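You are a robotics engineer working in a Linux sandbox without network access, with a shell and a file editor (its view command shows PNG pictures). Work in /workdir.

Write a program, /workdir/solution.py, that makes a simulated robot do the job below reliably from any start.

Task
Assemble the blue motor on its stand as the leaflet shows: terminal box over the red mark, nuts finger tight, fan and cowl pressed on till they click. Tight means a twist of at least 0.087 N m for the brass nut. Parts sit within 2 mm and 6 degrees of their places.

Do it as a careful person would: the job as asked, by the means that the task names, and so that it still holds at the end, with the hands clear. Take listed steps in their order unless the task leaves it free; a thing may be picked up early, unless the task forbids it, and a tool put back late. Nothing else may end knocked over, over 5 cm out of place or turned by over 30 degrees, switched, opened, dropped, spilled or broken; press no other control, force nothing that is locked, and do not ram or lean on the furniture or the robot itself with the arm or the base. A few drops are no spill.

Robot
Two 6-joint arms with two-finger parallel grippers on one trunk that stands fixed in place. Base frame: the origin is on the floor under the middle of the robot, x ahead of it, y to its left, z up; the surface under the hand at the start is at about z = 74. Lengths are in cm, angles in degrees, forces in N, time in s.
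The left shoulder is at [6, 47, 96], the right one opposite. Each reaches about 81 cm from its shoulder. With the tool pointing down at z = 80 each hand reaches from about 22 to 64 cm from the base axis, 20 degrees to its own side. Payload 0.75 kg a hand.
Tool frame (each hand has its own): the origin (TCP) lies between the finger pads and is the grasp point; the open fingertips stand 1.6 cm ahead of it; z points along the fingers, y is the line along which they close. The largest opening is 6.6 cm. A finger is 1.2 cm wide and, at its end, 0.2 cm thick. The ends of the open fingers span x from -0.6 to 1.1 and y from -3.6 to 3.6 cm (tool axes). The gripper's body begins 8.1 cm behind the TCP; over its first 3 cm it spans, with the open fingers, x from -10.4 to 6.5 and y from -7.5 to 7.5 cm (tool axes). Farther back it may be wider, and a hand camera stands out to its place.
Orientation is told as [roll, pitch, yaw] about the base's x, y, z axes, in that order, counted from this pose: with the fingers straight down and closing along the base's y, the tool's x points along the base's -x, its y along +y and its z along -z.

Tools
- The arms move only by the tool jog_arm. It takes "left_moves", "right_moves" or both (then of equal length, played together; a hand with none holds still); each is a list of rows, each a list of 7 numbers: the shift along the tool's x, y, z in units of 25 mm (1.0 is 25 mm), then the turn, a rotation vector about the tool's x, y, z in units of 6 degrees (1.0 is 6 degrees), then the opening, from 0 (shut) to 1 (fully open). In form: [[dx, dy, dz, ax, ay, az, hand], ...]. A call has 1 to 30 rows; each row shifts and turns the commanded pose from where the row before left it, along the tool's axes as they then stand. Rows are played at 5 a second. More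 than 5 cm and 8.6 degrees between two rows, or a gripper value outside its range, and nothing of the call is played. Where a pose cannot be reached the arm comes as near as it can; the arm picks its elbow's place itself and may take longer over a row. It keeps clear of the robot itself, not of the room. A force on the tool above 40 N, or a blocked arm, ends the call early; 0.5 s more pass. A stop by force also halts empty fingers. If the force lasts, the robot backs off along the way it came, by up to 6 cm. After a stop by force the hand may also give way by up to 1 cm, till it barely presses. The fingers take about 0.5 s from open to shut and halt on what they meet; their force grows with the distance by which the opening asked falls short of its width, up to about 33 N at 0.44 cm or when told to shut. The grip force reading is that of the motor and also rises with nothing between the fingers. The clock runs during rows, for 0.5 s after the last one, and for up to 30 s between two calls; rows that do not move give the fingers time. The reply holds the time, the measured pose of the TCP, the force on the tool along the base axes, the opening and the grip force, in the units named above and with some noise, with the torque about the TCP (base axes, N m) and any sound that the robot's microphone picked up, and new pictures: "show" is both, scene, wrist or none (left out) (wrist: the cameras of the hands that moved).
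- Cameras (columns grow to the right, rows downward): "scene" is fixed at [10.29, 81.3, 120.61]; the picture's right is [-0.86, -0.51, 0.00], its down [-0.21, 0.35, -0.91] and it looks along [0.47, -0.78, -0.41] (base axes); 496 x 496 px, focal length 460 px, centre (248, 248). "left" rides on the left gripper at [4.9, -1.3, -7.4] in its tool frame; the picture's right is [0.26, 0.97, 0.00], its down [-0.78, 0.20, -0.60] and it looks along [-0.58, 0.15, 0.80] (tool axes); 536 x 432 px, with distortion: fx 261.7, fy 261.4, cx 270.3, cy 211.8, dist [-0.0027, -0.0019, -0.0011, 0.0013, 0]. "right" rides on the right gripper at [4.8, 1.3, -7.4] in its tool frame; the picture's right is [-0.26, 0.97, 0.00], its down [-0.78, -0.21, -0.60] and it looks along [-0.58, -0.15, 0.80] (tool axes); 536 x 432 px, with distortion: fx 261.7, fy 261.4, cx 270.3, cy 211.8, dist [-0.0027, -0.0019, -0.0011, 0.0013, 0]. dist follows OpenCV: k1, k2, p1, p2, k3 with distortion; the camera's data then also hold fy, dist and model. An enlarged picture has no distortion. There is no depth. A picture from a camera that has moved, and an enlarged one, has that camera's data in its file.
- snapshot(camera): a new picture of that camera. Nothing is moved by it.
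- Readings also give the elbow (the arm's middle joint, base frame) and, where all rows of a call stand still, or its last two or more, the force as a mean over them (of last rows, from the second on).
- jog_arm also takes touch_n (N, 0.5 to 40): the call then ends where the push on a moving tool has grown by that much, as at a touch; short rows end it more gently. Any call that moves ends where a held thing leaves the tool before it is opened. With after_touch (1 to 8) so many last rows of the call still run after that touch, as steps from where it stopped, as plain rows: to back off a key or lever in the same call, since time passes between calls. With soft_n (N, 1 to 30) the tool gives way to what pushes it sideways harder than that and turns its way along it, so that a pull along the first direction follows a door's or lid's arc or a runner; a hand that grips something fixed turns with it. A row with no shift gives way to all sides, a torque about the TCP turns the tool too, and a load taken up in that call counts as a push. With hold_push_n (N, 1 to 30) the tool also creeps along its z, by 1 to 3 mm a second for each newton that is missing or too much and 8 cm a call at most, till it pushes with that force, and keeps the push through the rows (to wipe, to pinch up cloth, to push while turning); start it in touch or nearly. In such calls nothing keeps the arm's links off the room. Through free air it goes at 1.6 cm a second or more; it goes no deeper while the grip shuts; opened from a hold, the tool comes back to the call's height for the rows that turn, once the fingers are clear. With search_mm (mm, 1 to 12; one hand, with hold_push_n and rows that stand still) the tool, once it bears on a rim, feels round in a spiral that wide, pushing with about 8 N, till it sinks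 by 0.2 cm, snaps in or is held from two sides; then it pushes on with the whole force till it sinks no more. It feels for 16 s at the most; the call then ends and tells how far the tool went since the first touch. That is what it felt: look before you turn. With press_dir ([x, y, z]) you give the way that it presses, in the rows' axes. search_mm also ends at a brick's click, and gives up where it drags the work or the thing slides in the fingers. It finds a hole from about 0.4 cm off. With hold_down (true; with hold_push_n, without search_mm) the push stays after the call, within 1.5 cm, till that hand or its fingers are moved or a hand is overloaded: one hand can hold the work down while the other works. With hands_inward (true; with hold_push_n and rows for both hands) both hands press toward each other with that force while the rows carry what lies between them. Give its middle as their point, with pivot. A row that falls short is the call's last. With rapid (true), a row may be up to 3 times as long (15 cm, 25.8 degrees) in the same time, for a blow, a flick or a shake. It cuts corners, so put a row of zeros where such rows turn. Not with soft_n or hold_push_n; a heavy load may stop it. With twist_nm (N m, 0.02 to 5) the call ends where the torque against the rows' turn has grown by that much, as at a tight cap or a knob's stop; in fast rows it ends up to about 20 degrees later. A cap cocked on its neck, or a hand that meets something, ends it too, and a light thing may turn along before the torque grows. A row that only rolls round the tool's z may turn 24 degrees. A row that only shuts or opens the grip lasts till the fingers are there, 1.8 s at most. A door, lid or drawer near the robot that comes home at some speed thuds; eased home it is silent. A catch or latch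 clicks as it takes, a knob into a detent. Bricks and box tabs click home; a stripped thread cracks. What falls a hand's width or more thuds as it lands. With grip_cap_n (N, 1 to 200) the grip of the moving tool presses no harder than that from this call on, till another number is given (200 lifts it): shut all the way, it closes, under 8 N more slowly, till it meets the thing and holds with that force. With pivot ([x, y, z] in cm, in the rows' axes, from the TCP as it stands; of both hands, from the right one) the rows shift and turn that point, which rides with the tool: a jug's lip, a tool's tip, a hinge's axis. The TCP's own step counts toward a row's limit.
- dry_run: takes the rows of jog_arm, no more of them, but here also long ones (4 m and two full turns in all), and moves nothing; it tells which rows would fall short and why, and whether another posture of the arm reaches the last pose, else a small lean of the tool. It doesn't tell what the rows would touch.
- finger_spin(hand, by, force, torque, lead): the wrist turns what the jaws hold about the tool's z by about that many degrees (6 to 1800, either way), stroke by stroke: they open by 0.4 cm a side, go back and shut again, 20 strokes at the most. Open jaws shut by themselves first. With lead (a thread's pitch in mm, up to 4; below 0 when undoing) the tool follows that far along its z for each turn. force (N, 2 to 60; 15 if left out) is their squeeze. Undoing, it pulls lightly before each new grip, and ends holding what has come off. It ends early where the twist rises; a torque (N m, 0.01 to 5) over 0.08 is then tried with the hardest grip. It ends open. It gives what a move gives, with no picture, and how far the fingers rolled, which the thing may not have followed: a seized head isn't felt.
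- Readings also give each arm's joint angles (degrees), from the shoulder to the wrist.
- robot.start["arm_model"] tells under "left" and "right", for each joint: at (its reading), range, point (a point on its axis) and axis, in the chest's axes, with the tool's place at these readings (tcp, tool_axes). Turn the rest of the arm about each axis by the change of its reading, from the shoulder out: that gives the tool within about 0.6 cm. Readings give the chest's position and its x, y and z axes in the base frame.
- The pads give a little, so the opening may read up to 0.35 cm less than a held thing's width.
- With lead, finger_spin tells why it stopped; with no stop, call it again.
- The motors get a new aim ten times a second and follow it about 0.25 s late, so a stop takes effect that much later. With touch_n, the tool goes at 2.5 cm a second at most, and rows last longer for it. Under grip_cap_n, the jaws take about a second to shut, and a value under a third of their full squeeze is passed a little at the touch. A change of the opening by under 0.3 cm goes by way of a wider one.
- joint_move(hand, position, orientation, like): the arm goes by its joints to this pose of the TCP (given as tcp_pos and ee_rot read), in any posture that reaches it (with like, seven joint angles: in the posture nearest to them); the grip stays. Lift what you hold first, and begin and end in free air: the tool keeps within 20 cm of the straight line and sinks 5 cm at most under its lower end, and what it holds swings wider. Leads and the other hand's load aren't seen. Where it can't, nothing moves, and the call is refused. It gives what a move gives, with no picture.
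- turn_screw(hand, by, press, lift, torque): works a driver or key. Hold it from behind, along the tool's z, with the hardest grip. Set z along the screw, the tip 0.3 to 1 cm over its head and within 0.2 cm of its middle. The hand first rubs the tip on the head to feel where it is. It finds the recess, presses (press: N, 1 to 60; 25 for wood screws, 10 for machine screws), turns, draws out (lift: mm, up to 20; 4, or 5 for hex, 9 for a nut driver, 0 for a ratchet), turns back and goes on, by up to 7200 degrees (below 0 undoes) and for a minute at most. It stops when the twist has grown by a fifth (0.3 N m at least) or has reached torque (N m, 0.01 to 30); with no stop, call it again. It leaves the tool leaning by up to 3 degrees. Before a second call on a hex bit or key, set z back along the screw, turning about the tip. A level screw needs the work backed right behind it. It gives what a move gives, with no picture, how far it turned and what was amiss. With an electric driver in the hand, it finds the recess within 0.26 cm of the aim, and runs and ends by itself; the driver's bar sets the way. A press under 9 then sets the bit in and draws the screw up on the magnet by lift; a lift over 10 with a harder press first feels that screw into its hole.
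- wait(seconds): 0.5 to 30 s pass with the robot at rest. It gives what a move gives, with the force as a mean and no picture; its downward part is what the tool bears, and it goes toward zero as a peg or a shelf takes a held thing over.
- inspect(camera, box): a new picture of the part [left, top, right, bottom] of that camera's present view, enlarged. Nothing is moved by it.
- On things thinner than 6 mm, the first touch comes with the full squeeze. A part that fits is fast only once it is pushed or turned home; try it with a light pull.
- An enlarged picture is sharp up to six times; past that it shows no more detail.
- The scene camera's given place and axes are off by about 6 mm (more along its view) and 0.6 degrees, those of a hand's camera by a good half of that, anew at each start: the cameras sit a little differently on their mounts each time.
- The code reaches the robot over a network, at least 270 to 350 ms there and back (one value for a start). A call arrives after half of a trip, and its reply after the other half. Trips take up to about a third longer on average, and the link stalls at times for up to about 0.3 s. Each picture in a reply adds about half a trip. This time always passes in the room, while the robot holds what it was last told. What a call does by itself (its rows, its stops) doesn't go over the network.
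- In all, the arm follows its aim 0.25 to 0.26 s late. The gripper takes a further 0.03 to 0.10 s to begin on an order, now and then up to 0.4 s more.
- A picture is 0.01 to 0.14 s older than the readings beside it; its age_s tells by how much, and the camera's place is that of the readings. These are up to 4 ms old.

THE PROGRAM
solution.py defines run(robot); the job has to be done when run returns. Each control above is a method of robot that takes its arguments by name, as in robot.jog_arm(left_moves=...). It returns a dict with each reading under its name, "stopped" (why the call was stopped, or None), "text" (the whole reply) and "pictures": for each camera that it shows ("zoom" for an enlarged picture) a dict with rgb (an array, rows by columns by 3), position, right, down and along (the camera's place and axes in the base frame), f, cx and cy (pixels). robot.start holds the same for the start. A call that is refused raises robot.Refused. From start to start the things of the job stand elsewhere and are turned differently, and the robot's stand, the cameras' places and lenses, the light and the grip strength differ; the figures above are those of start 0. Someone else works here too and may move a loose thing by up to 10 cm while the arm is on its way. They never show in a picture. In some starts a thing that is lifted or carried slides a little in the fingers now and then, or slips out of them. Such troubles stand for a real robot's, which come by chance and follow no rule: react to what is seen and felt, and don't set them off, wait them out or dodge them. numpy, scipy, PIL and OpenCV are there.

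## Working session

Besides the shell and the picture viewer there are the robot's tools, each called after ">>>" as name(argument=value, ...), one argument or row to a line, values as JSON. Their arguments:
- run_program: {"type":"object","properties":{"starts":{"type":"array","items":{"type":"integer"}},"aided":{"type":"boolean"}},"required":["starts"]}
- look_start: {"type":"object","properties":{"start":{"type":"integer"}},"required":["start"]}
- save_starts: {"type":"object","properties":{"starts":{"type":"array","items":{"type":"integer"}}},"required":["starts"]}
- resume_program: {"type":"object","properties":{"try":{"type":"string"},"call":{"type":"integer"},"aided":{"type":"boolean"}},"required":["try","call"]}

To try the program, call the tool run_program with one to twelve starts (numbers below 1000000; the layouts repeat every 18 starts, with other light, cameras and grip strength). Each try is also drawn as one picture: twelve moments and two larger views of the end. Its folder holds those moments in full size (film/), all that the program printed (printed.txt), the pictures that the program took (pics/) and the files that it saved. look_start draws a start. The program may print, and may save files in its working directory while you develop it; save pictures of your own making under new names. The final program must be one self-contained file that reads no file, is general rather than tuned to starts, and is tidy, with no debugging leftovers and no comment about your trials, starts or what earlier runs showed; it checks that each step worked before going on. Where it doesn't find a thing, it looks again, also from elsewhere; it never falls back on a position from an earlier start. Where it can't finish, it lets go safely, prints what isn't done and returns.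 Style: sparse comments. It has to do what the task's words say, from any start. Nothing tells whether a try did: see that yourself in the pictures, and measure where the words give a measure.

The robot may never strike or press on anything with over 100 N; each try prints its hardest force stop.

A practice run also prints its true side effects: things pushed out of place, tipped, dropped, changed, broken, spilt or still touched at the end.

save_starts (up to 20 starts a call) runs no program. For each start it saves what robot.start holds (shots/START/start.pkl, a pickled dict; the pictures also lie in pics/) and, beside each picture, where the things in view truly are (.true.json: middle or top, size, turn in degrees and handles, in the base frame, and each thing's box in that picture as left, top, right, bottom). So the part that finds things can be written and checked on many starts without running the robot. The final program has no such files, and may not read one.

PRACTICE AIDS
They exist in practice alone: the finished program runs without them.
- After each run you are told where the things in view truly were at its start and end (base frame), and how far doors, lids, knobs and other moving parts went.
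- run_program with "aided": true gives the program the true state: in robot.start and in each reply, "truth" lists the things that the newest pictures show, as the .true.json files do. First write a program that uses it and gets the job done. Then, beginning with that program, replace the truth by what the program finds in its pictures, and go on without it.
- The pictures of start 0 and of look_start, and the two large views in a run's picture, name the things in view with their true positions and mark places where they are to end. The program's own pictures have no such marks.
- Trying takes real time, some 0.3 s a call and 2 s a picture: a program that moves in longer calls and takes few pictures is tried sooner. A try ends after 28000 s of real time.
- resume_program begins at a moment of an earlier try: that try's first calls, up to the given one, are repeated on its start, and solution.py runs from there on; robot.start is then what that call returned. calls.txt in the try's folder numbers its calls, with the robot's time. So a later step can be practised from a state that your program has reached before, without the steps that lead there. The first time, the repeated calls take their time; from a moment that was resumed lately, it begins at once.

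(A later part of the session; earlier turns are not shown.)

```bash
cd /workdir && wc -l src/*.py && cat build.py
```

```text
  220 src/a_geom.py
  168 src/b_parts.py
  145 src/c_vision.py
  238 src/d_arm.py
  192 src/e_world.py
   85 src/f_move.py
  172 src/g_survey.py
  303 src/h_plan.py
  224 src/i_pick.py
  131 src/z_main.py
 1878 total
"""build.py [final] | [exp.py] [run call]"""
import sys,glob,pickle,zlib,base64,re
src=''.join(open(f).read() for f in sorted(glob.glob('/workdir/src/*.py')))
a=sys.argv[1:]
if a==['final']:
    src=''.join(l for l in src.splitlines(True) if not re.match(r'\s*(log|checkpoint|keep)\(',l))
else:
    src+=open('/workdir/dev/hooks.py').read()
    if a and a[0].endswith('.py'): src+='\n'+open(a.pop(0)).read()
    elif a: src+='\ndef experiment(robot, w):\n    try: w.finish()\n    finally: w.leave()\n'
    if a:
        d=glob.glob('/workdir/runs/%03d_*%s'%(int(a[0].split('s')[0]),'start'+a[0].split('s')[1] if 's' in a[0] else ''))[0]
        src+='\n_STATE = %r\n'%base64.b64encode(zlib.compress(pickle.load(open(d+'/log.pkl','rb'))['ck'][int(a[1])])).decode()
        src+='_D["n"] = %d\n'%int(a[-1])
compile(src,'solution.py','exec'); open('/workdir/solution.py','w').write(src); print(len(src.splitlines()),'lines')
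```

```bash
cd /workdir && cat src/a_geom.py src/b_parts.py
```

```text
"""Assembles the induction motor on its stand. Lengths are in cm, angles in degrees."""
import heapq
import math
from collections import namedtuple
from contextlib import suppress

import cv2
import numpy as np
from scipy.linalg import block_diag
from scipy.spatial import ConvexHull
from scipy.spatial.transform import Rotation

BENCH = 74.0
UP = np.array([0.0, 0.0, 1.0])


# ---------------------------------------------------------------- frames

def norm(v):
    return float(np.linalg.norm(v))


def unit(v):
    v = np.asarray(v, float)
    return v / (np.linalg.norm(v, axis=-1, keepdims=True) + 1e-12)


def wrap(angle, period=360.0):
    return (angle + period / 2) % period - period / 2


def heading(v):
    return math.degrees(math.atan2(v[1], v[0]))


def angle_between(a, b):
    return math.degrees(math.acos(np.clip(unit(a) @ unit(b), -1, 1)))


def rot(vector):
    return cv2.Rodrigues(np.radians(np.asarray(vector, float)))[0]


def rotvec(R):
    v = np.array([R[2, 1] - R[1, 2], R[0, 2] - R[2, 0], R[1, 0] - R[0, 1]]) / 2
    cos = (np.trace(R[:3, :3]) - 1) / 2
    if cos < -0.99:
        return np.degrees(Rotation.from_matrix(R[:3, :3]).as_rotvec())
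    return unit(v) * math.degrees(math.atan2(norm(v), cos))


def rot_y(a):
    c, s = math.cos(math.radians(a)), math.sin(math.radians(a))
    return np.array([[c, 0, s], [0, 1, 0], [-s, 0, c]])


def rot_z(a):
    c, s = math.cos(math.radians(a)), math.sin(math.radians(a))
    return np.array([[c, -s, 0], [s, c, 0], [0, 0, 1]])


def swing(a, b):
    """The least rotation that takes direction a to direction b."""
    return rot(unit(np.cross(a, b)) * angle_between(a, b))


def frame(p=(0, 0, 0), R=None):
    T = np.eye(4)
    T[:3, 3] = p
    if R is not None:
        T[:3, :3] = R
    return T


def inv(T):
    return frame(-T[:3, :3].T @ T[:3, 3], T[:3, :3].T)


def carry(T, points):
    return np.asarray(points, float) @ T[:3, :3].T + T[:3, 3]


def shifted(T, d):
    return frame(d) @ T


def nudged(T, d):
    """T shifted by d[:3] and turned by d[3:] about its own origin, along the outer axes."""
    return frame(T[:3, 3] + d[:3], rot(d[3:]) @ T[:3, :3])


def gap_to(A, B):
    """The nudge that takes A to B."""
    return np.r_[B[:3, 3] - A[:3, 3], rotvec(B[:3, :3] @ A[:3, :3].T)]


# ---------------------------------------------------------------- shapes

def ring(radius, z, n):
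    a = (np.arange(n) + 0.5) * 2 * np.pi / n
    return np.c_[radius * np.cos(a), radius * np.sin(a), np.full(n, z)]


class Shape:
    """Turned solids and convex prisms along the local z axis, with their edges."""

    def __init__(self, spacing):
        self.spacing = spacing
        self.creases = np.zeros((0, 11))
        self.flanks = np.zeros((0, 7))
        self.skins = np.zeros((0, 6))
        self.hulls = []
        self.labels = []
        self.spots = {}

    def _crease(self, points, tangents, outward, weight, label):
        n = len(points)
        self.labels.append(label)
        rows = np.c_[points, np.broadcast_to(tangents, (n, 3)), np.broadcast_to(outward, (n, 3)),
                     np.full(n, weight), np.full(n, len(self.labels) - 1)]
        self.creases = np.r_[self.creases, rows]

    def turned(self, profile, at=(0, 0), weight=1.0):
        """The profile runs up the outside and down the inside: (radius, z[, edge weight])."""
        pts = np.array([p[:2] for p in profile], float)
        along = unit(np.diff(pts, axis=0))
        normals = np.c_[along[:, 1], -along[:, 0]]
        for i, (r, z) in enumerate(pts):
            w = weight * (profile[i][2] if len(profile[i]) > 2 else 1)
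            if r > 0 and w > 0:
                a = np.linspace(0, 2 * np.pi, max(14, int(2 * np.pi * r / self.spacing)), endpoint=False)
                out = np.c_[np.cos(a), np.sin(a), 0 * a]
                nr, nz = unit(normals[max(i - 1, 0)] + normals[min(i, len(normals) - 1)])
                self._crease(out * r + [*at, z], np.cross(UP, out), out * nr + UP * nz, w, ('ring', r, z))
        for (r0, z0), (r1, z1) in zip(pts, pts[1:]):
            self.skins = np.r_[self.skins, [[*at, r0, z0, r1, z1]]]
            n = int((z1 - z0) / self.spacing)
            if n > 0 and weight > 0:
                self.labels.append(('flank', r0, z0))
                rows = [[*at, r0 + (r1 - r0) * t, z0 + (z1 - z0) * t, (r1 - r0) / (z1 - z0), weight,
                         len(self.labels) - 1] for t in (np.arange(n) + 0.5) / n]
                self.flanks = np.r_[self.flanks, rows]
        return self

    def line(self, a, b, outward=UP, weight=1.0):
        a, b = np.array(a, float), np.array(b, float)
        n = max(2, int(norm(b - a) / self.spacing))
        t = (np.arange(n)[:, None] + 0.8) / (n + 0.6)
        side = unit(np.array(outward) * [1, 1, 0])
        self._crease(a + (b - a) * t, unit(b - a), unit(outward), weight,
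                     ('line', round(a @ side, 3), (a[2] + b[2]) / 2))
        return self

    def prism(self, corners, z0, z1, weights=(1, 1, 1)):
        """Corners run anticlockwise; the weights are those of the bottom, upright and top edges."""
        c = np.c_[np.array(corners, float), np.zeros(len(corners))]
        after = np.roll(c, -1, axis=0)
        out = unit(np.cross(after - c, UP))
        self.hulls.append(np.r_[np.c_[out, (out * c).sum(1)], [[0, 0, 1, z1], [0, 0, -1, -z0]]])
        for i, (a, b) in enumerate(zip(c, after)):
            edges = ((a + UP * z0, b + UP * z0, out[i] - 0.01 * UP), (a + UP * z0, a + UP * z1, out[i] + out[i - 1]),
                     (a + UP * z1, b + UP * z1, out[i] + UP))
            for edge, w in zip(edges, weights):
                if w > 0:
                    self.line(*edge, w)
        return self

    def box(self, x0, x1, y0, y1, z0, z1, weights=(1, 1, 1)):
        return self.prism([(x0, y0), (x1, y0), (x1, y1), (x0, y1)], z0, z1, weights)

    def hull(self, points):
        self.hulls.append(ConvexHull(points).equations * [1, 1, 1, -1])
        return self

    def paint(self, colour, radius, z, at=(0, 0)):
        """A ring of points at which the surface has this colour."""
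        self.spots[colour] = np.r_[self.spots.get(colour, np.zeros((0, 3))), ring(radius, z, 8) + [*at, 0]]
        return self

    def outline(self, eye):
        """Edge samples that the eye sees, as rows: point, tangent, outward direction, weight, edge number."""
        rows = [self.creases]
        f = self.flanks
        towards = eye[:2] - f[:, :2]
        cos = (f[:, 2] + f[:, 4] * (eye[2] - f[:, 3])) / (np.linalg.norm(towards, axis=1) + 1e-9)
        keep = np.abs(cos) < 0.9
        f, towards, cos = f[keep], towards[keep], cos[keep]
        for side in (-1, 1):
            a = np.arctan2(towards[:, 1], towards[:, 0]) + side * np.arccos(cos)
            out = np.c_[np.cos(a), np.sin(a), 0 * a]
            rows.append(np.c_[f[:, [0, 1, 3]] + out * f[:, 2:3], unit(out * f[:, 4:5] + UP), out, f[:, 5:7]])
        rows = np.concatenate(rows)
        return rows[~self.hides(rows[:, :3] + 0.02 * rows[:, 6:9] + 0.003 * UP, eye)]

    def hides(self, points, eye):
        """Which points have this shape between them and the eye."""
        d = eye - points
        d[np.abs(d) < 1e-7] = 1e-7
        x, y, r0, z0, r1, z1 = self.skins.T
        px, py, pz = points[:, 0:1] - x, points[:, 1:2] - y, points[:, 2:3] - z0
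        dx, dy, dz = d[:, 0:1], d[:, 1:2], d[:, 2:3]
        flat = np.abs(z1 - z0) < 1e-6
        t = -pz / dz
        r = np.hypot(px + t * dx, py + t * dy)
        hit = flat & (t > 0) & (t < 1) & ((r - r0) * (r - r1) < 0)
        slope = (r1 - r0) / np.where(flat, 1, z1 - z0)
        radius, rate = r0 + slope * pz, slope * dz
        a = dx * dx + dy * dy - rate * rate + 1e-12
        b = px * dx + py * dy - radius * rate
        square = b * b - a * (px * px + py * py - radius * radius)
        root = np.sqrt(np.maximum(square, 0))
        for t in ((-b - root) / a, (-b + root) / a):
            z = pz + t * dz
            hit |= (square > 0) & (t > 0) & (t < 1) & (z * (z - z1 + z0) < 0)
        hidden = hit.any(1)
        for planes in self.hulls:
            rate = d @ planes[:, :3].T + 1e-12
            t = (planes[:, 3] - points @ planes[:, :3].T) / rate
            hidden |= np.where(rate < 0, t, 0).max(1, initial=0) < np.where(rate > 0, t, 1).min(1, initial=1)
        return hidden


# ---------------------------------------------------------------- the parts

DECK = BENCH + 4.1
TRAY_TOP = BENCH + 1.0
RODS = [(3.677 * x, 3.677 * y) for x, y in ((1, 1), (-1, -1), (1, -1), (-1, 1))]
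CUP = (0, 5.85)


def stand_shape():
    """Origin in the middle of the base plate's top; x points to the red mark."""
    s = Shape(0.3).box(-7, 7, -7, 7, -4.1, -0.7, (0.2, 0.3, 0.5))
    s.box(-5.52, 5.52, -5.52, 5.52, -0.7, -0.22, (0, 0, 0.3))
    s.box(-4.7, 4.7, -4.7, 4.7, -0.3, -0.02, (0, 0, 1)).box(3.9, 4.72, -1.4, 1.4, 0, 0.02, (0, 0, 1))
    s.turned([(3.6, 0), (3.6, 0.22), (3.52, 0.3, 0), (3.35, 0.3), (3.35, 0)], weight=0.5)
    s.turned([(1.71, 0), (1.71, 0.86), (1.42, 0.87, 0), (1.35, 0.81), (1.33, 0, 0), (0.6, 0), (0, 0)])
    for x, y in RODS:
        s.turned([(0.273, 0), (0.273, 7.93, 0), (0.16, 8.05), (0, 8.05)], (x, y))
        s.turned([(0.36, -0.7, 0), (0.36, -0.63), (0, -0.63)], (6.2 * np.sign(x), 6.2 * np.sign(y)))
    return s.paint('red', 0.1, 0.06, (4.3, 0.7)).paint('red', 0.1, 0.06, (4.3, -0.7)).paint('grey', 2.6, 0.05)


def stator_shape():
    """x points to the terminal box, y to the capacitor's cup."""
    s = Shape(0.25).turned([(4.0, 0, 0.3), (4.0, 6.6), (3.64, 6.57), (3.64, 4.6, 0), (3.46, 4.6, 0), (3.46, 5.53, 0.3),
                            (3.16, 5.84, 0.5), (2.52, 5.84, 0.5), (2.22, 5.53, 0.5), (2.2, 4.7, 0), (2.1, 4.7, 0),
                            (2.1, 1.0, 0)])
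    for at in RODS:
        for z in (0, 5.7):
            s.turned([(0.74, z, 0.5), (0.74, z + 0.89), (0.43, z + 0.9, 0.5), (0.365, z + 0.83), (0.36, z, 0)], at, 1.5)
    s.turned([(1.5, 1.2, 0), (1.5, 3.48), (1.31, 3.46), (1.31, 1.4, 0), (0, 1.4)], CUP)
    s.box(3.8, 6.1, -1.96, 1.96, 1.7, 5.35, (0, 0.2, 0.2))
    return s.paint('blue', 3.82, 6.65).paint('blue', 4.05, 6.1).paint('brown', 2.8, 5.9).paint('dark', 0.8, 3.5, CUP)


def shield_shape():
    s = Shape(0.25).turned([(3.6, 0, 0), (3.6, 0.22, 0), (4.2, 0.22, 0.5), (4.2, 0.78), (3.88, 0.8, 0.3),
                            (3.88, 1.08, 0.3), (3.61, 1.15, 0.3), (3.61, 0.8, 0.3), (1.8, 0.8), (1.79, 2.06),
                            (0.58, 2.04, 2), (0.57, 1.0, 0)])
    for at in RODS:
        s.turned([(0.72, 0.22, 0.5), (0.72, 0.78), (0.44, 0.8, 0.5), (0.36, 0.71), (0.36, 0.22, 0)], at, 1.5)
    return s.paint('grey', 2.9, 0.85).paint('grey', 1.3, 2.1)


def cowl_shape():
    slots = [(r, 3.1, 0.4) for r in (3.43, 3.1, 2.79, 2.46, 2.14, 1.82)]
    s = Shape(0.25).turned([(4.2, 0.05), (4.2, 3.1), *slots, (1.49, 3.1), (1.49, 4.1), (0, 4.1)])
    return s.paint('blue', 3.8, 3.15).paint('blue', 0.9, 4.15)


def fan_shape():
    s = Shape(0.15).turned([(3.4, 0, 0.5), (3.4, 0.15), (0.9, 0.15, 0), (0.9, 2.07, 1.5), (0.48, 2.1), (0.41, 2.02),
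                            (0.41, 0, 0)])
    return s.paint('grey', 2.6, 0.2).paint('grey', 0.7, 2.15)


def rotor_shape():
    s = Shape(0.15).turned([(0, 0), (0.5, 0), (0.5, 4.65), (1.65, 4.65), (2.0, 5.1), (2.0, 7.96), (1.7, 8.37, 0.5),
                            (0.7, 8.38), (0.7, 9.68), (0.5, 9.7, 0.5), (0.5, 11.68), (0.4, 11.72, 0.5), (0.4, 13.46),
                            (0, 13.5)])
    return s.paint('dark', 2.05, 7.2).paint('dark', 2.05, 6.0).paint('grey', 1.3, 8.45)


def capacitor_shape():
    s = Shape(0.15).turned([(0, 0), (1.25, 0), (1.25, 3.58), (1.25, 4.39), (1.25, 5.05), (1.05, 5.21), (0, 5.21)])
    return s.paint('dark', 0.6, 5.26).paint('dark', 1.3, 4.0).paint('pale', 1.3, 2.2)


def bearing_shape():
    s = Shape(0.1).turned([(0.5, 0, 0.5), (1.3, 0, 0.5), (1.3, 0.79), (1.08, 0.81, 1.5), (0.71, 0.81), (0.51, 0.78),
                           (0.5, 0, 0)])
    return s.paint('red', 0.9, 0.85)


def spacer_shape():
    s = Shape(0.1).turned([(0.72, 0, 0), (1.25, 0), (1.25, 0.4), (0.8, 0.4), (0.72, 0, 0)])
    return s.paint('brass', 1.02, 0.44)


def washer_shape():
    s = Shape(0.08).turned([(0.68, 0.025, 0.3), (0.68, 0.175, 0.5), (0.655, 0.2), (0.345, 0.2), (0.32, 0.175, 0),
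                            (0.32, 0.025, 0.4)])
    return s.paint('grey', 0.53, 0.24)


def nut_shape():
    """The flats face x."""
    corners = [rot_z(30 + 60 * i)[:2, 0] * 0.693 for i in range(6)]
    s = Shape(0.07).prism(corners, 0, 1.1, (0.7, 0.7, 1)).turned([(0.4, 1.1, 0), (0.315, 1.1, 1.5), (0, 1.1)])
    return s.paint('brass', 0.47, 1.14)


def block_shape():
    s = Shape(0.3).box(-3.45, 3.45, -3.45, 3.45, 0.2, 5.35, (0.5, 0.3, 0.5)).box(-4.4, 4.4, -4.4, 4.4, 0, 0.2, (0, 0, 1))
    s.turned([(1, 5.35, 0), (0.58, 5.35, 3), (0, 5.35)])
    return s.paint('dark', 0.2, 5.4).paint('brown', 2.0, 5.4)


def fingertip_shape(side):
    """One finger's end in the tool's frame, with the jaws shut."""
    tip = np.array([(-0.17, -0.02, 1.58), (0.83, -0.02, 1.58), (0.83, 0.15, 1.58), (-0.17, 0.15, 1.58)]) * [1, side, 1]
    top = np.array([(-0.97, 0.2, -0.6), (1.25, 0.2, -0.6), (1.25, 1.15, -0.6), (-0.97, 1.15, -0.6)]) * [1, side, 1]
    s = Shape(0.1).hull(np.r_[tip, top])
    for i in range(4):
        s.line(tip[i], top[i], np.sign(tip[i] - tip.mean(0)))
        s.line(tip[i], tip[i - 1], unit(tip[i] + tip[i - 1] - 2 * tip.mean(0)) + UP)
    return s


FINGERTIPS = {side: fingertip_shape(side) for side in (-1, 1)}
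# Sections of a finger: z, x from, x to, y from, y to.
FINGER = np.array([(1.58, -0.17, 0.83, 0, 0.17), (-0.6, -0.97, 1.25, 0.2, 1.15), (-3.2, -1.9, 1.85, 0.4, 2.0),
                   (-4.0, -2.2, 2.6, 0.45, 2.15), (-5.6, -2.4, 2.6, 0.45, 2.15), (-7.3, -1.9, 1.9, 0.45, 2.3)])
FINGER_POINTS = np.array([(x0 + (x1 - x0) * t, y, z) for a, b in zip(FINGER, FINGER[1:])
                          for z, x0, x1, y0, y1 in np.linspace(a, b, int((a[0] - b[0]) / 0.5), endpoint=False)
                          for t in np.linspace(0, 1, int(2.5 + (x1 - x0) / 0.8)) for y in (y0, y1)])
# Boxes round the gripper's body and cameras: least and greatest x, y, z.
BODY = np.array([[(-3.7, -7.6, -12), (3.7, 7.6, -7.3)], [(3.5, -2.3, -11), (6.6, 2.3, -6.2)],
                 [(-11.9, -2.5, -16), (-3, 2.5, -8.6)], [(-4, -4, -24), (4, 4, -12)]])
BODY_CORNERS = np.array([(box[i, 0], box[j, 1], box[k, 2]) for box in BODY for i, j, k in np.ndindex(2, 2, 2)])


class Kind:
    """A sort of part. Its bulk is a list of upright cylinders: x, y, radius, z from, z to."""

    def __init__(self, name, shape, bulk, period=0, levels=(BENCH,), lying=None, weight=0.0):
        self.name, self.shape, self.period, self.levels, self.lying = name, shape, period, levels, lying
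        self.bulk, self.weight = np.array(bulk, float), weight
        self.radius = float(max(np.hypot(x, y) + r for x, y, r, _, _ in bulk))
        self.height = float(self.bulk[:, 4].max())
        self.span = math.hypot(self.radius, self.height / 2)
        self.relay = 2.5 if self.span > 2 and name != 'rotor' else 12
        self.cloud = np.concatenate([ring(r, z, int(5 + 4 * r)) + [x, y, 0] for x, y, r, z0, z1 in bulk
                                     for z in np.linspace(z0, z1, int(2 + (z1 - z0) / 2))])


SMALL_LEVELS = (TRAY_TOP, BENCH)
STAND = Kind('stand', stand_shape(), [(0, 0, 1.72, 0, 0.87), (0, 0, 7.3, -4, 0), *[(x, y, 0.28, 0, 8.05) for x, y in RODS],
                                      *[(1.25 * x, 1.25 * y, 3.2, -4, -0.5) for x, y in RODS]], 360, (DECK,))
STATOR = Kind('stator', stator_shape(), [(0, 0, 4.15, 0, 6.6), (*CUP, 1.5, 1.2, 3.5), (5.1, 1, 1.15, 1.7, 5.35),
                                         (5.1, -1, 1.15, 1.7, 5.35), *[(x, y, 0.75, 0, 6.6) for x, y in RODS]], 360,
              weight=0.8)
SHIELD = Kind('end shield', shield_shape(), [(0, 0, 4.2, 0, 0.8), (0, 0, 1.8, 0, 2.1),
                                             *[(x, y, 0.72, 0.2, 0.8) for x, y in RODS]], 90, (BENCH + 0.13,))
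COWL = Kind('cowl', cowl_shape(), [(0, 0, 4.2, 0, 3.1), (0, 0, 1.5, 3.1, 4.1)])
FAN = Kind('fan', fan_shape(), [(0, 0, 3.4, 0, 1.15), (0, 0, 0.9, 0, 2.1)])
ROTOR = Kind('rotor', rotor_shape(), [(0, 0, 0.5, 0, 13.5), (0, 0, 2.0, 4.7, 8.35)], 0, (BENCH, BENCH + 0.7), 2.0, 0.35)
CAPACITOR = Kind('capacitor', capacitor_shape(), [(0, 0, 1.25, 0, 5.2)], lying=1.25)
BEARING = Kind('bearing', bearing_shape(), [(0, 0, 1.3, 0, 0.8)], levels=SMALL_LEVELS)
SPACER = Kind('spacer ring', spacer_shape(), [(0, 0, 1.25, 0, 0.4)], levels=(TRAY_TOP + 0.7, *SMALL_LEVELS))
WASHER = Kind('washer', washer_shape(), [(0, 0, 0.7, 0, 0.2)], levels=(TRAY_TOP + 0.9, *SMALL_LEVELS))
NUT = Kind('nut', nut_shape(), [(0, 0, 0.69, 0, 1.1)], 60, SMALL_LEVELS, lying=0.6)
BLOCK = Kind('wooden block', block_shape(), [(0, 0, 5.8, 0, 0.2), *[(x / 2, y / 2, 2.3, 0, 5.35) for x, y in RODS]], 90)
NEEDED = {STATOR: 1, COWL: 1, SHIELD: 1, FAN: 1, ROTOR: 1, CAPACITOR: 1, BLOCK: 1, BEARING: 2, SPACER: 1, NUT: 4, WASHER: 4}


def spread(xy, z, tilt, turn):
    return np.diag(np.square([xy, xy, z, tilt, tilt, turn]))


class Thing:
    """A part and its pose, told relative to what carries it: 'bench', 'stand', 'left' or 'right'."""

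    def __init__(self, kind, anchor, local, doubt=None, shape=None):
        self.kind, self.anchor, self.local, self.doubt = kind, anchor, local, doubt
        self.shape = shape or kind.shape
        self.match = self.seen = self.tint = 0.0
```

```bash
cd /workdir && cat src/c_vision.py src/d_arm.py
```

```text
# ---------------------------------------------------------------- pictures

class View:
    """One picture, with the best known pose of its camera."""

    def __init__(self, picture):
        self.f, self.centre = picture['f'], np.array([picture['cx'], picture['cy']])
        self.rgb = np.ascontiguousarray(picture['rgb'])
        if 'dist' in picture:
            ideal = np.array([[self.f, 0, self.centre[0]], [0, self.f, self.centre[1]], [0, 0, 1]])
            lens = ideal.copy()
            lens[1, 1] = picture['fy']
            maps = cv2.initUndistortRectifyMap(lens, np.array(picture['dist'], float), None, ideal,
                                               self.rgb.shape[1::-1], cv2.CV_32FC1)
            self.rgb = cv2.remap(self.rgb, *maps, cv2.INTER_CUBIC, borderMode=cv2.BORDER_REPLICATE)
        u, _, vt = np.linalg.svd(np.array([picture['right'], picture['down'], picture['along']], float).T)
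        self.read = frame(picture['position'], u @ vt)
        self.pose = self.read
        self.size = np.array(self.rgb.shape[1::-1])
        self.free = np.ones(self.rgb.shape[:2], np.uint8)
        self.cache = {}
        tone = cv2.GaussianBlur(np.log(self.rgb.astype(np.float32) + 30), (0, 0), 0.9)
        self.gx = cv2.Sobel(tone, cv2.CV_32F, 1, 0, scale=0.125)
        self.gy = cv2.Sobel(tone, cv2.CV_32F, 0, 1, scale=0.125)
        self.grain = max(0.005, float(np.median(np.sqrt((self.gx[::3, ::3] ** 2 + self.gy[::3, ::3] ** 2).sum(2)))))

    def lens(self):
        return self.f, self.centre, self.size, self.read

    def pixels(self, local):
        return self.centre + self.f * local[..., :2] / np.maximum(local[..., 2:], 0.3)

    def project(self, points):
        return self.pixels(carry(inv(self.pose), points))

    def shows(self, uv, margin=3):
        inside = ((uv > margin) & (uv < self.size - 1 - margin)).all(-1)
        at = np.clip(np.rint(uv).astype(int), 0, self.size - 1)
        return inside & (self.free[at[..., 1], at[..., 0]] > 0)

    def normals(self, local, tangents):
        t = tangents[:, :2] - local[:, :2] / local[:, 2:] * tangents[:, 2:]
        return unit(np.c_[-t[:, 1], t[:, 0]])

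    def edges_across(self, uv, normals, reach):
        """Places and strengths of the edges met along each normal."""
        steps = np.arange(-reach - 1, reach + 2)
        at = (uv[:, None] + normals[:, None] * steps[:, None]).astype(np.float32)
        gx, gy = (cv2.remap(g, at, None, cv2.INTER_LINEAR) for g in (self.gx, self.gy))
        nx, ny = normals[:, 0, None, None], normals[:, 1, None, None]
        across = np.sqrt(((gx * nx + gy * ny) ** 2).sum(2))
        along = np.sqrt(((gy * nx - gx * ny) ** 2).sum(2))[:, 1:-1]
        before, here, after = across[:, :-2], across[:, 1:-1], across[:, 2:]
        peak = (here >= before) & (here > after) & (here > 2 * along) & (here > 1.8 * self.grain)
        peak &= cv2.remap(self.free, at, None, cv2.INTER_NEAREST)[:, 1:-1] > 0
        offset = steps[1:-1] + peak * 0.5 * (before - after) / (before - 2 * here + after - 1e-9)
        return offset, peak * here ** 2 / (here ** 2 + (5 * self.grain) ** 2)

    def field(self, blur):
        """Edge directions as doubled angles, so that they can be blurred and summed."""
        blur = round(1.4 ** round(math.log(max(blur, 0.7), 1.4)), 1)
        if blur not in self.cache:
            xx, yy, xy = (self.gx ** 2).sum(2), (self.gy ** 2).sum(2), (self.gx * self.gy).sum(2)
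            scale = self.free / (xx + yy + (4 * self.grain) ** 2)
            self.cache[blur] = cv2.GaussianBlur(np.dstack([(xx - yy) * scale, 2 * xy * scale]), (0, 0), blur)
        return self.cache[blur]

    def colour(self, name):
        if name not in self.cache:
            r, g, b = cv2.split(np.log(cv2.GaussianBlur(self.rgb, (0, 0), 0.7).astype(np.float32) + 6))
            light = g - np.median(g[self.free > 0])
            tests = {'grey': lambda: np.minimum(np.minimum(0.4 - r + b, 0.25 + r - b), light + 0.9),
                     'pale': lambda: np.minimum(np.minimum(0.52 - r + b, 0.25 + r - b), light + 0.7),
                     'blue': lambda: b - r - 0.25,
                     'red': lambda: np.minimum(r - g - 0.35, r - 2 * g + b - 0.15),
                     'brass': lambda: np.minimum(g - b - 0.55, 3 * g - 2 * r - b - 0.1),
                     'brown': lambda: r - b - 0.3,
                     'dark': lambda: -0.3 - light}
            self.cache[name] = np.clip(0.5 + tests[name]() / 0.16, 0, 1).astype(np.float32)
        return self.cache[name]

    def edges_of(self, shape, M, blockers=()):
        """The outline that the picture should show of a shape at M in the camera's frame."""
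        rows = shape.outline(inv(M)[:3, 3])
        local = carry(M, rows[:, :3])
        keep = self.shows(self.pixels(local))
        lifted = carry(M, rows[:, :3] + 0.03 * rows[:, 6:9] + 0.03 * UP)
        for other, N in blockers:
            keep[keep] = ~other.hides(carry(inv(N), lifted[keep]), inv(N)[:3, 3])
        return rows[keep], rows[keep, 9].sum() / (rows[:, 9].sum() + 1e-9)

    def tint(self, shape, M, shifts=np.zeros((1, 3))):
        """How well the colours agree, for each shift of the shape."""
        worst, counted = np.ones(len(shifts)), np.zeros(len(shifts))
        for name, spots in shape.spots.items():
            spots = spots[~shape.hides(spots, inv(M)[:3, 3])]
            if len(spots):
                uv = self.pixels(carry(M, spots) + shifts[:, None]).astype(np.float32)
                shown = self.shows(uv)
                hits = cv2.remap(self.colour(name), uv, None, cv2.INTER_LINEAR) * shown
                worst = np.minimum(worst, (hits.sum(1) + 0.3) / (shown.sum(1) + 0.5))
                counted += shown.sum(1)
        return worst * (counted >= 4)

    def likeness(self, rows, M, shifts, blur):
        """How well the edges agree, for each shift of the outline."""
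        rows = rows[::len(rows) // 160 + 1]
        local = carry(M, rows[:, :3])
        nx, ny = self.normals(local, rows[:, 3:6] @ M[:3, :3].T).T
        pattern = np.c_[nx * nx - ny * ny, 2 * nx * ny] * rows[:, 9:10] / rows[:, 9].sum()
        uv = self.pixels(local.astype(np.float32) + shifts[:, None].astype(np.float32)).astype(np.float32)
        return cv2.remap(self.field(blur), uv, None, cv2.INTER_LINEAR).reshape(len(shifts), -1) @ pattern.ravel()

    def candidates(self, shape, rests, centre, radius, step, count):
        """The likeliest poses of a shape that lies in one of the given ways near centre."""
        into = inv(self.pose)
        tile = min(2 * radius, 8.0)
        line = np.arange(-tile / 2 + step / 2, tile / 2, step)
        grid = np.array([(x, y, 0) for x in line for y in line])
        shifts = grid @ into[:3, :3].T
        n = math.ceil(2 * radius / tile)
        found = []
        for i, j in np.ndindex(n, n):
            middle = np.r_[centre[:2] + (np.array([i, j]) - (n - 1) / 2) * tile, 0]
            for rest in rests:
                M = into @ shifted(rest, middle)
                if M[2, 3] < 5 or (np.abs(self.pixels(M[:3, 3]) - self.size / 2) >
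                                   self.size / 2 + (tile + 4) * self.f / M[2, 3]).any():
                    continue
                tint = self.tint(shape, M, shifts)
                keep = np.flatnonzero(tint > 0.45)
                if len(keep):
                    blur = max(0.7, 0.5 * step * self.f / M[2, 3])
                    score = self.likeness(shape.outline(inv(M)[:3, 3]), M, shifts[keep], blur) * tint[keep]
                    score *= math.hypot(1, blur / 2)
                    found += [(score[k], shifted(rest, middle + grid[keep[k]])) for k in np.argsort(-score)[:25]]
        best = []
        for _, T in sorted(found, key=lambda f: -f[0]):
            if all(norm(T[:3, 3] - B[:3, 3]) > 3 * step or np.trace(T[:3, :3].T @ B[:3, :3]) < 2 for B in best):
                best.append(T)
                if len(best) == count:
                    break
        return best


# ---------------------------------------------------------------- the arms

POINT_DOWN = np.diag([-1.0, 1.0, -1.0])
ELBOW = np.array([5.955, 0, 30.0])
FOREARM, WRIST, WIDEST = 30.0, 19.975, 6.6
TIP = np.array([0.3, 0, 1.4])
JOINT_LOW = np.array([-120, -80, 10, -110, 12, -166])
JOINT_HIGH = np.array([120, 66.5, 165, 110, 122, 166])


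class Trouble(Exception):
    """A step did not work out."""


def attitude(yaw, lean):
    """Fingers down, their tips swung forward by lean about the line along which they close."""
    return rot_z(yaw) @ rot_y(-lean) @ POINT_DOWN


def weight_of(load):
    return load.kind.weight if load else 0.0


def longest_stretch(weight):
    """How far the wrist may be from the shoulder; a straighter arm would stop on its own friction."""
    return 59.3 - 1.2 * weight


class Hand:
    """Kinematics, readings and motion of one arm. Poses are true ones unless they are called read or aim."""

    def __init__(self, robot, name, errors):
        self.robot, self.name, self.errors = robot, name, errors
        self.side = 1 if name == 'right' else -1
        self.shoulder = np.array([6, -47 * self.side, 96.0])
        self.take(robot.start)
        self.mount = inv(self.forward(self.q)) @ View(robot.start['pictures'][name]).read
        self.aim, self.drift = self.forward(self.q), math.inf
        self.opening, self.way = 1.0, np.zeros(6)
        self.load = self.grip = None
        self.strength, self.free, self.clicks = 120.0, 0.0, 0

    def forward(self, q):
        upper = rot_z(self.side * q[0]) @ rot_y(q[1])
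        fore = upper @ rot_y(q[2])
        R = fore @ rot_z(self.side * q[3]) @ rot_y(q[4]) @ rot_z(self.side * q[5])
        return frame(self.shoulder + upper @ ELBOW + fore[:, 2] * FOREARM + R[:, 2] * WRIST, R)

    def wrist(self, T):
        return T[..., :3, 3] - WRIST * T[..., :3, 2] - self.shoulder

    def stretch(self, T):
        return np.linalg.norm(self.wrist(T), axis=-1)

    def inverse(self, T):
        """The joint angles for a pose, or for a stack of poses."""
        w, full = self.wrist(T), self.stretch(T)
        a, crook = norm(ELBOW), math.atan2(ELBOW[0], ELBOW[2])
        d = np.clip(full, 1, a + FOREARM - 0.01)
        bend = np.arccos((d * d - a * a - FOREARM ** 2) / (2 * a * FOREARM)) + crook
        lift = np.arccos(w[..., 2] / full) - np.arccos((d * d + a * a - FOREARM ** 2) / (2 * a * d)) - crook
        yaw = np.arctan2(w[..., 1], w[..., 0])
        cy, sy, cp, sp = (f(angle)[..., None] for angle in (yaw, lift + bend) for f in (np.cos, np.sin))
        out, y, up = cy * T[..., 0, :] + sy * T[..., 1, :], cy * T[..., 1, :] - sy * T[..., 0, :], T[..., 2, :]
        x, z = cp * out - sp * up, sp * out + cp * up
        return np.degrees(np.stack([self.side * yaw, lift, bend, self.side * np.arctan2(y[..., 2], x[..., 2]),
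                                    np.arccos(np.clip(z[..., 2], -1, 1)), self.side * np.arctan2(z[..., 1], -z[..., 0])], -1))

    def reaches(self, T, stretch=59.6):
        q = self.inverse(T)
        return (self.stretch(T) < stretch) & (T[..., 0, 3] > 21) & ((q > JOINT_LOW) & (q < JOINT_HIGH)).all(-1)

    def leaned_to_reach(self, T, stretch=59.9):
        """T, with the tool leaned about its tip as far as reaching it needs."""
        axis = unit(np.cross(T[:3, 3] - self.shoulder, UP))
        for lean in sorted(range(-70, 70), key=abs):
            leaned = nudged(T, np.r_[0, 0, 0, axis * lean])
            if self.reaches(leaned, stretch):
                return leaned
        raise Trouble(f'the {self.name} arm does not reach there')

    def jacobian(self, q):
        T = self.forward(q)
        return np.array([gap_to(T, self.forward(q + d)) for d in np.eye(6) * 0.01]).T * 100

    def joints_at(self, read, q):
        """Sharpens the coarsely told joint angles with the finely told pose."""
        weights = np.array([150, 150, 150, 30, 30, 30])[:, None]
        J = self.jacobian(q) * weights
        return q + np.linalg.solve(J.T @ J + np.eye(6) * 100, J.T @ (gap_to(self.forward(q), read) * weights[:, 0]))

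    def take(self, reply):
        key = self.name + '_'
        R = Rotation.from_euler('xyz', reply[key + 'ee_rot'], degrees=True).as_matrix() @ POINT_DOWN
        self.q = self.joints_at(frame(reply[key + 'tcp_pos'], R), np.delete(reply[key + 'joint angles'], 2))
        self.gap = reply[key + 'finger_gap']
        self.force = np.array(reply.get(key + 'mean force', reply[key + 'force']))
        self.torque = np.array(reply[key + 'wrist_torque'])

    def play_of(self, q, errors=None):
        """True less read joint angles: fixed offsets, sag under the arm's weight, and what was last seen on top."""
        e = self.errors if errors is None else errors
        upper, fore, tool = np.sin(np.radians([q[1] + 11, q[1] + q[2], q[1] + q[2] + q[4]]))
        return e[:6] + e[15:21] + [0, e[12] * (upper + 0.7 * fore - 1.3), e[13] * (fore - 1), 0, e[14] * tool, 0]

    def tool(self, q=None, errors=None):
        q = self.q if q is None else q
        return self.forward(q + self.play_of(q, errors))

    def eye(self, errors=None):
        """The camera in the tool's frame."""
        return nudged(self.mount, (self.errors if errors is None else errors)[6:12])

    def joints_for(self, T):
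        q = self.inverse(T)
        return q - self.play_of(q)

    def send(self, aims, **options):
        """Plays the aims as rows and tells why the arm stopped early, if it did."""
        rows, ends, at = [], [], self.aim
        for aim in aims:
            move, start = gap_to(at, aim), at
            n = max(1, math.ceil(norm(move[:3]) / 4.5), math.ceil(norm(move[3:]) / (25.4 if options.get('rapid') else 8.4)))
            for i in range(1, n + 1):
                end = nudged(start, move * i / n)
                step = inv(at) @ end
                rows.append([*map(float, step[:3, 3] / 2.5), *map(float, rotvec(step) / 6), float(self.opening)])
                ends.append(end)
                at = end
        for first in range(0, len(rows), 30):
            batch = rows[first:first + 30]
            reply = self.robot.jog_arm(**{self.name + '_moves': batch}, **options)
            self.take(reply)
            self.clicks += any(sound in str(reply.get('heard')) for sound in ('snap', 'click'))
            self.drift += 1
            self.aim = ends[first + len(batch) - 1]
            why = reply['stopped'] or next((key for key in reply if 'out of reach' in key), None)
            if why:
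                self.aim, self.drift = self.forward(self.q), math.inf
            if self.load and (self.gap < 0.15 or 'left the tool' in str(why)):
                self.take(self.robot.wait(seconds=1))
                raise Trouble(f'the {self.load.kind.name} has slipped')
            if why:
                return why
        return None

    def resync(self):
        """Makes the commanded pose a known one again; only for free air."""
        angles = Rotation.from_matrix(self.aim[:3, :3] @ POINT_DOWN).as_euler('xyz', degrees=True)
        try:
            self.take(self.robot.joint_move(hand=self.name, position=self.aim[:3, 3].tolist(),
                                            orientation=angles.tolist(), like=np.insert(self.q, 2, 0).tolist()))
            self.drift = 0
        except self.robot.Refused:
            pass

    def lead(self, q, way):
        """How far the aims have to run ahead of joints that turn this way, against sag and friction."""
        weight = weight_of(self.load)
        sag = np.array([0, 0.75 + 0.01 * q[1] + 1.6 * weight, 0.45 + 0.15 * weight, 0, 0.15, 0])
        return way * np.array([0.09, 0.5 + 0.01 * q[1] + 0.4 * weight, 0.45, 0.15, 0.2, 0.2]) - sag

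    def lifts(self, T, load, reserve=0.0):
        """Whether the shoulder can raise the arm and the load at T; its strength is a moment in kg cm."""
        wrist, tool, centre = (np.linalg.norm((T @ frame(point))[..., :2, 3] - self.shoulder[:2], axis=-1)
                               for point in (-WRIST * UP, 0 * UP, carry(load.local, UP * load.kind.height / 2)))
        elbow = norm(ELBOW) * np.sin(np.radians(self.inverse(T)[..., 1] + 11))
        return 0.8 * elbow + 1.01 * wrist + 0.36 * tool + load.kind.weight * centre < self.strength - reserve

    def spared(self, poses, load):
        """The poses, moved outward wherever the shoulder is too loaded to rise, so that the elbow lifts alone."""
        result = poses[:1]
        for T in poses[1:]:
            lift = self.inverse(result[-1])[1]
            if weight_of(load) and self.inverse(T)[1] < lift and not self.lifts(result[-1], load):
                elbow, wrist = rot_y(lift) @ ELBOW, self.wrist(T)
                reach = elbow[0] + math.sqrt(max(FOREARM ** 2 - (wrist[2] - elbow[2]) ** 2, 0))
                T = shifted(T, unit(wrist * [1, 1, 0]) * (reach - norm(wrist[:2])))
            result.append(T)
        return result

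    def follow(self, poses, **options):
        aims, last = [], self.q
        for wanted, T in zip(poses, self.spared([self.tool(), *poses], self.load)[1:]):
            q = self.joints_for(T)
            self.way = np.where(np.abs(q - last) > 0.05, np.sign(q - last), self.way)
            self.way[1] *= T is wanted
            aims.append(self.forward(q + self.lead(q, self.way)))
            last = q
        return self.send(aims + aims[-1:], **options)

    def line_to(self, T, step=0.5, **options):
        start = self.tool()
        way = gap_to(start, T)
        n = int(max(norm(way[:3]) / step, norm(way[3:]) / 3)) + 1
        return self.follow([nudged(start, way * i / n) for i in range(1, n + 1)], **options)

    def slide(self, shift, step=0.2, turn=np.zeros(3), about=TIP, **options):
        """Shifts the aim, sideways first. Small turns are carried out in lumps, so most slides have none."""
        parts = np.linspace(0, 1, max(2, math.ceil(norm(shift) / step)) + 1)[1:]
        start, back = self.aim @ frame(about), frame(-about)
        return self.send([nudged(start, np.r_[shift, turn] * np.minimum(np.array([2, 2, 1, 2, 2, 2]) * u, 1)) @ back
                          for u in (*parts, 1)], **options)

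    def lower(self, point, goal, askew=math.inf):
        """Brings a point of the tool down to where it is at the goal, in ever shorter legs, steering on the readings."""
        free = self.force[2]
        for _ in range(9):
            off = gap_to(self.tool() @ frame(point), goal @ frame(point))
            log('   off', rot_z(-heading(goal[:3, 3] - self.shoulder)) @ off[:3], off[3:], self.force[2])
            if self.force[2] > free + 9 or off[2] > -0.12:
                break
            far = off[2] < -0.45
            if self.slide(off[:3] * [0.85, 0.85, 0.55 if far else 1], turn=off[3:] * (far and norm(off[3:]) > askew),
                          about=point):
                break
        return carry(goal, point) - carry(self.tool(), point)

    def home_in(self, point, goal, within, askew=math.inf):
        """Lowers the tool to the goal, and does it over again from a little higher if it ends beside it."""
        for _ in range(2):
            off = self.lower(point, goal, askew)
            if norm(off[:2]) < within:
                return off
            self.line_to(shifted(self.tool(), UP * 1.0))
        return self.lower(point, goal, askew)

    def stir(self, radius, sink=0.0):
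        """Circles out to the radius and back, so that a part that rests on a rim slips in."""
        turns = np.linspace(0, 1, 25)[1:]
        return self.send([shifted(self.aim, rot_z(1440 * u)[:, 0] * radius * math.sin(math.pi * u) ** 0.5 - UP * sink * u)
                          for u in (*turns, 1)])

    def set_gap(self, gap):
        self.opening = float(np.clip(gap / WIDEST, 0, 1))
        self.send([self.aim])
```

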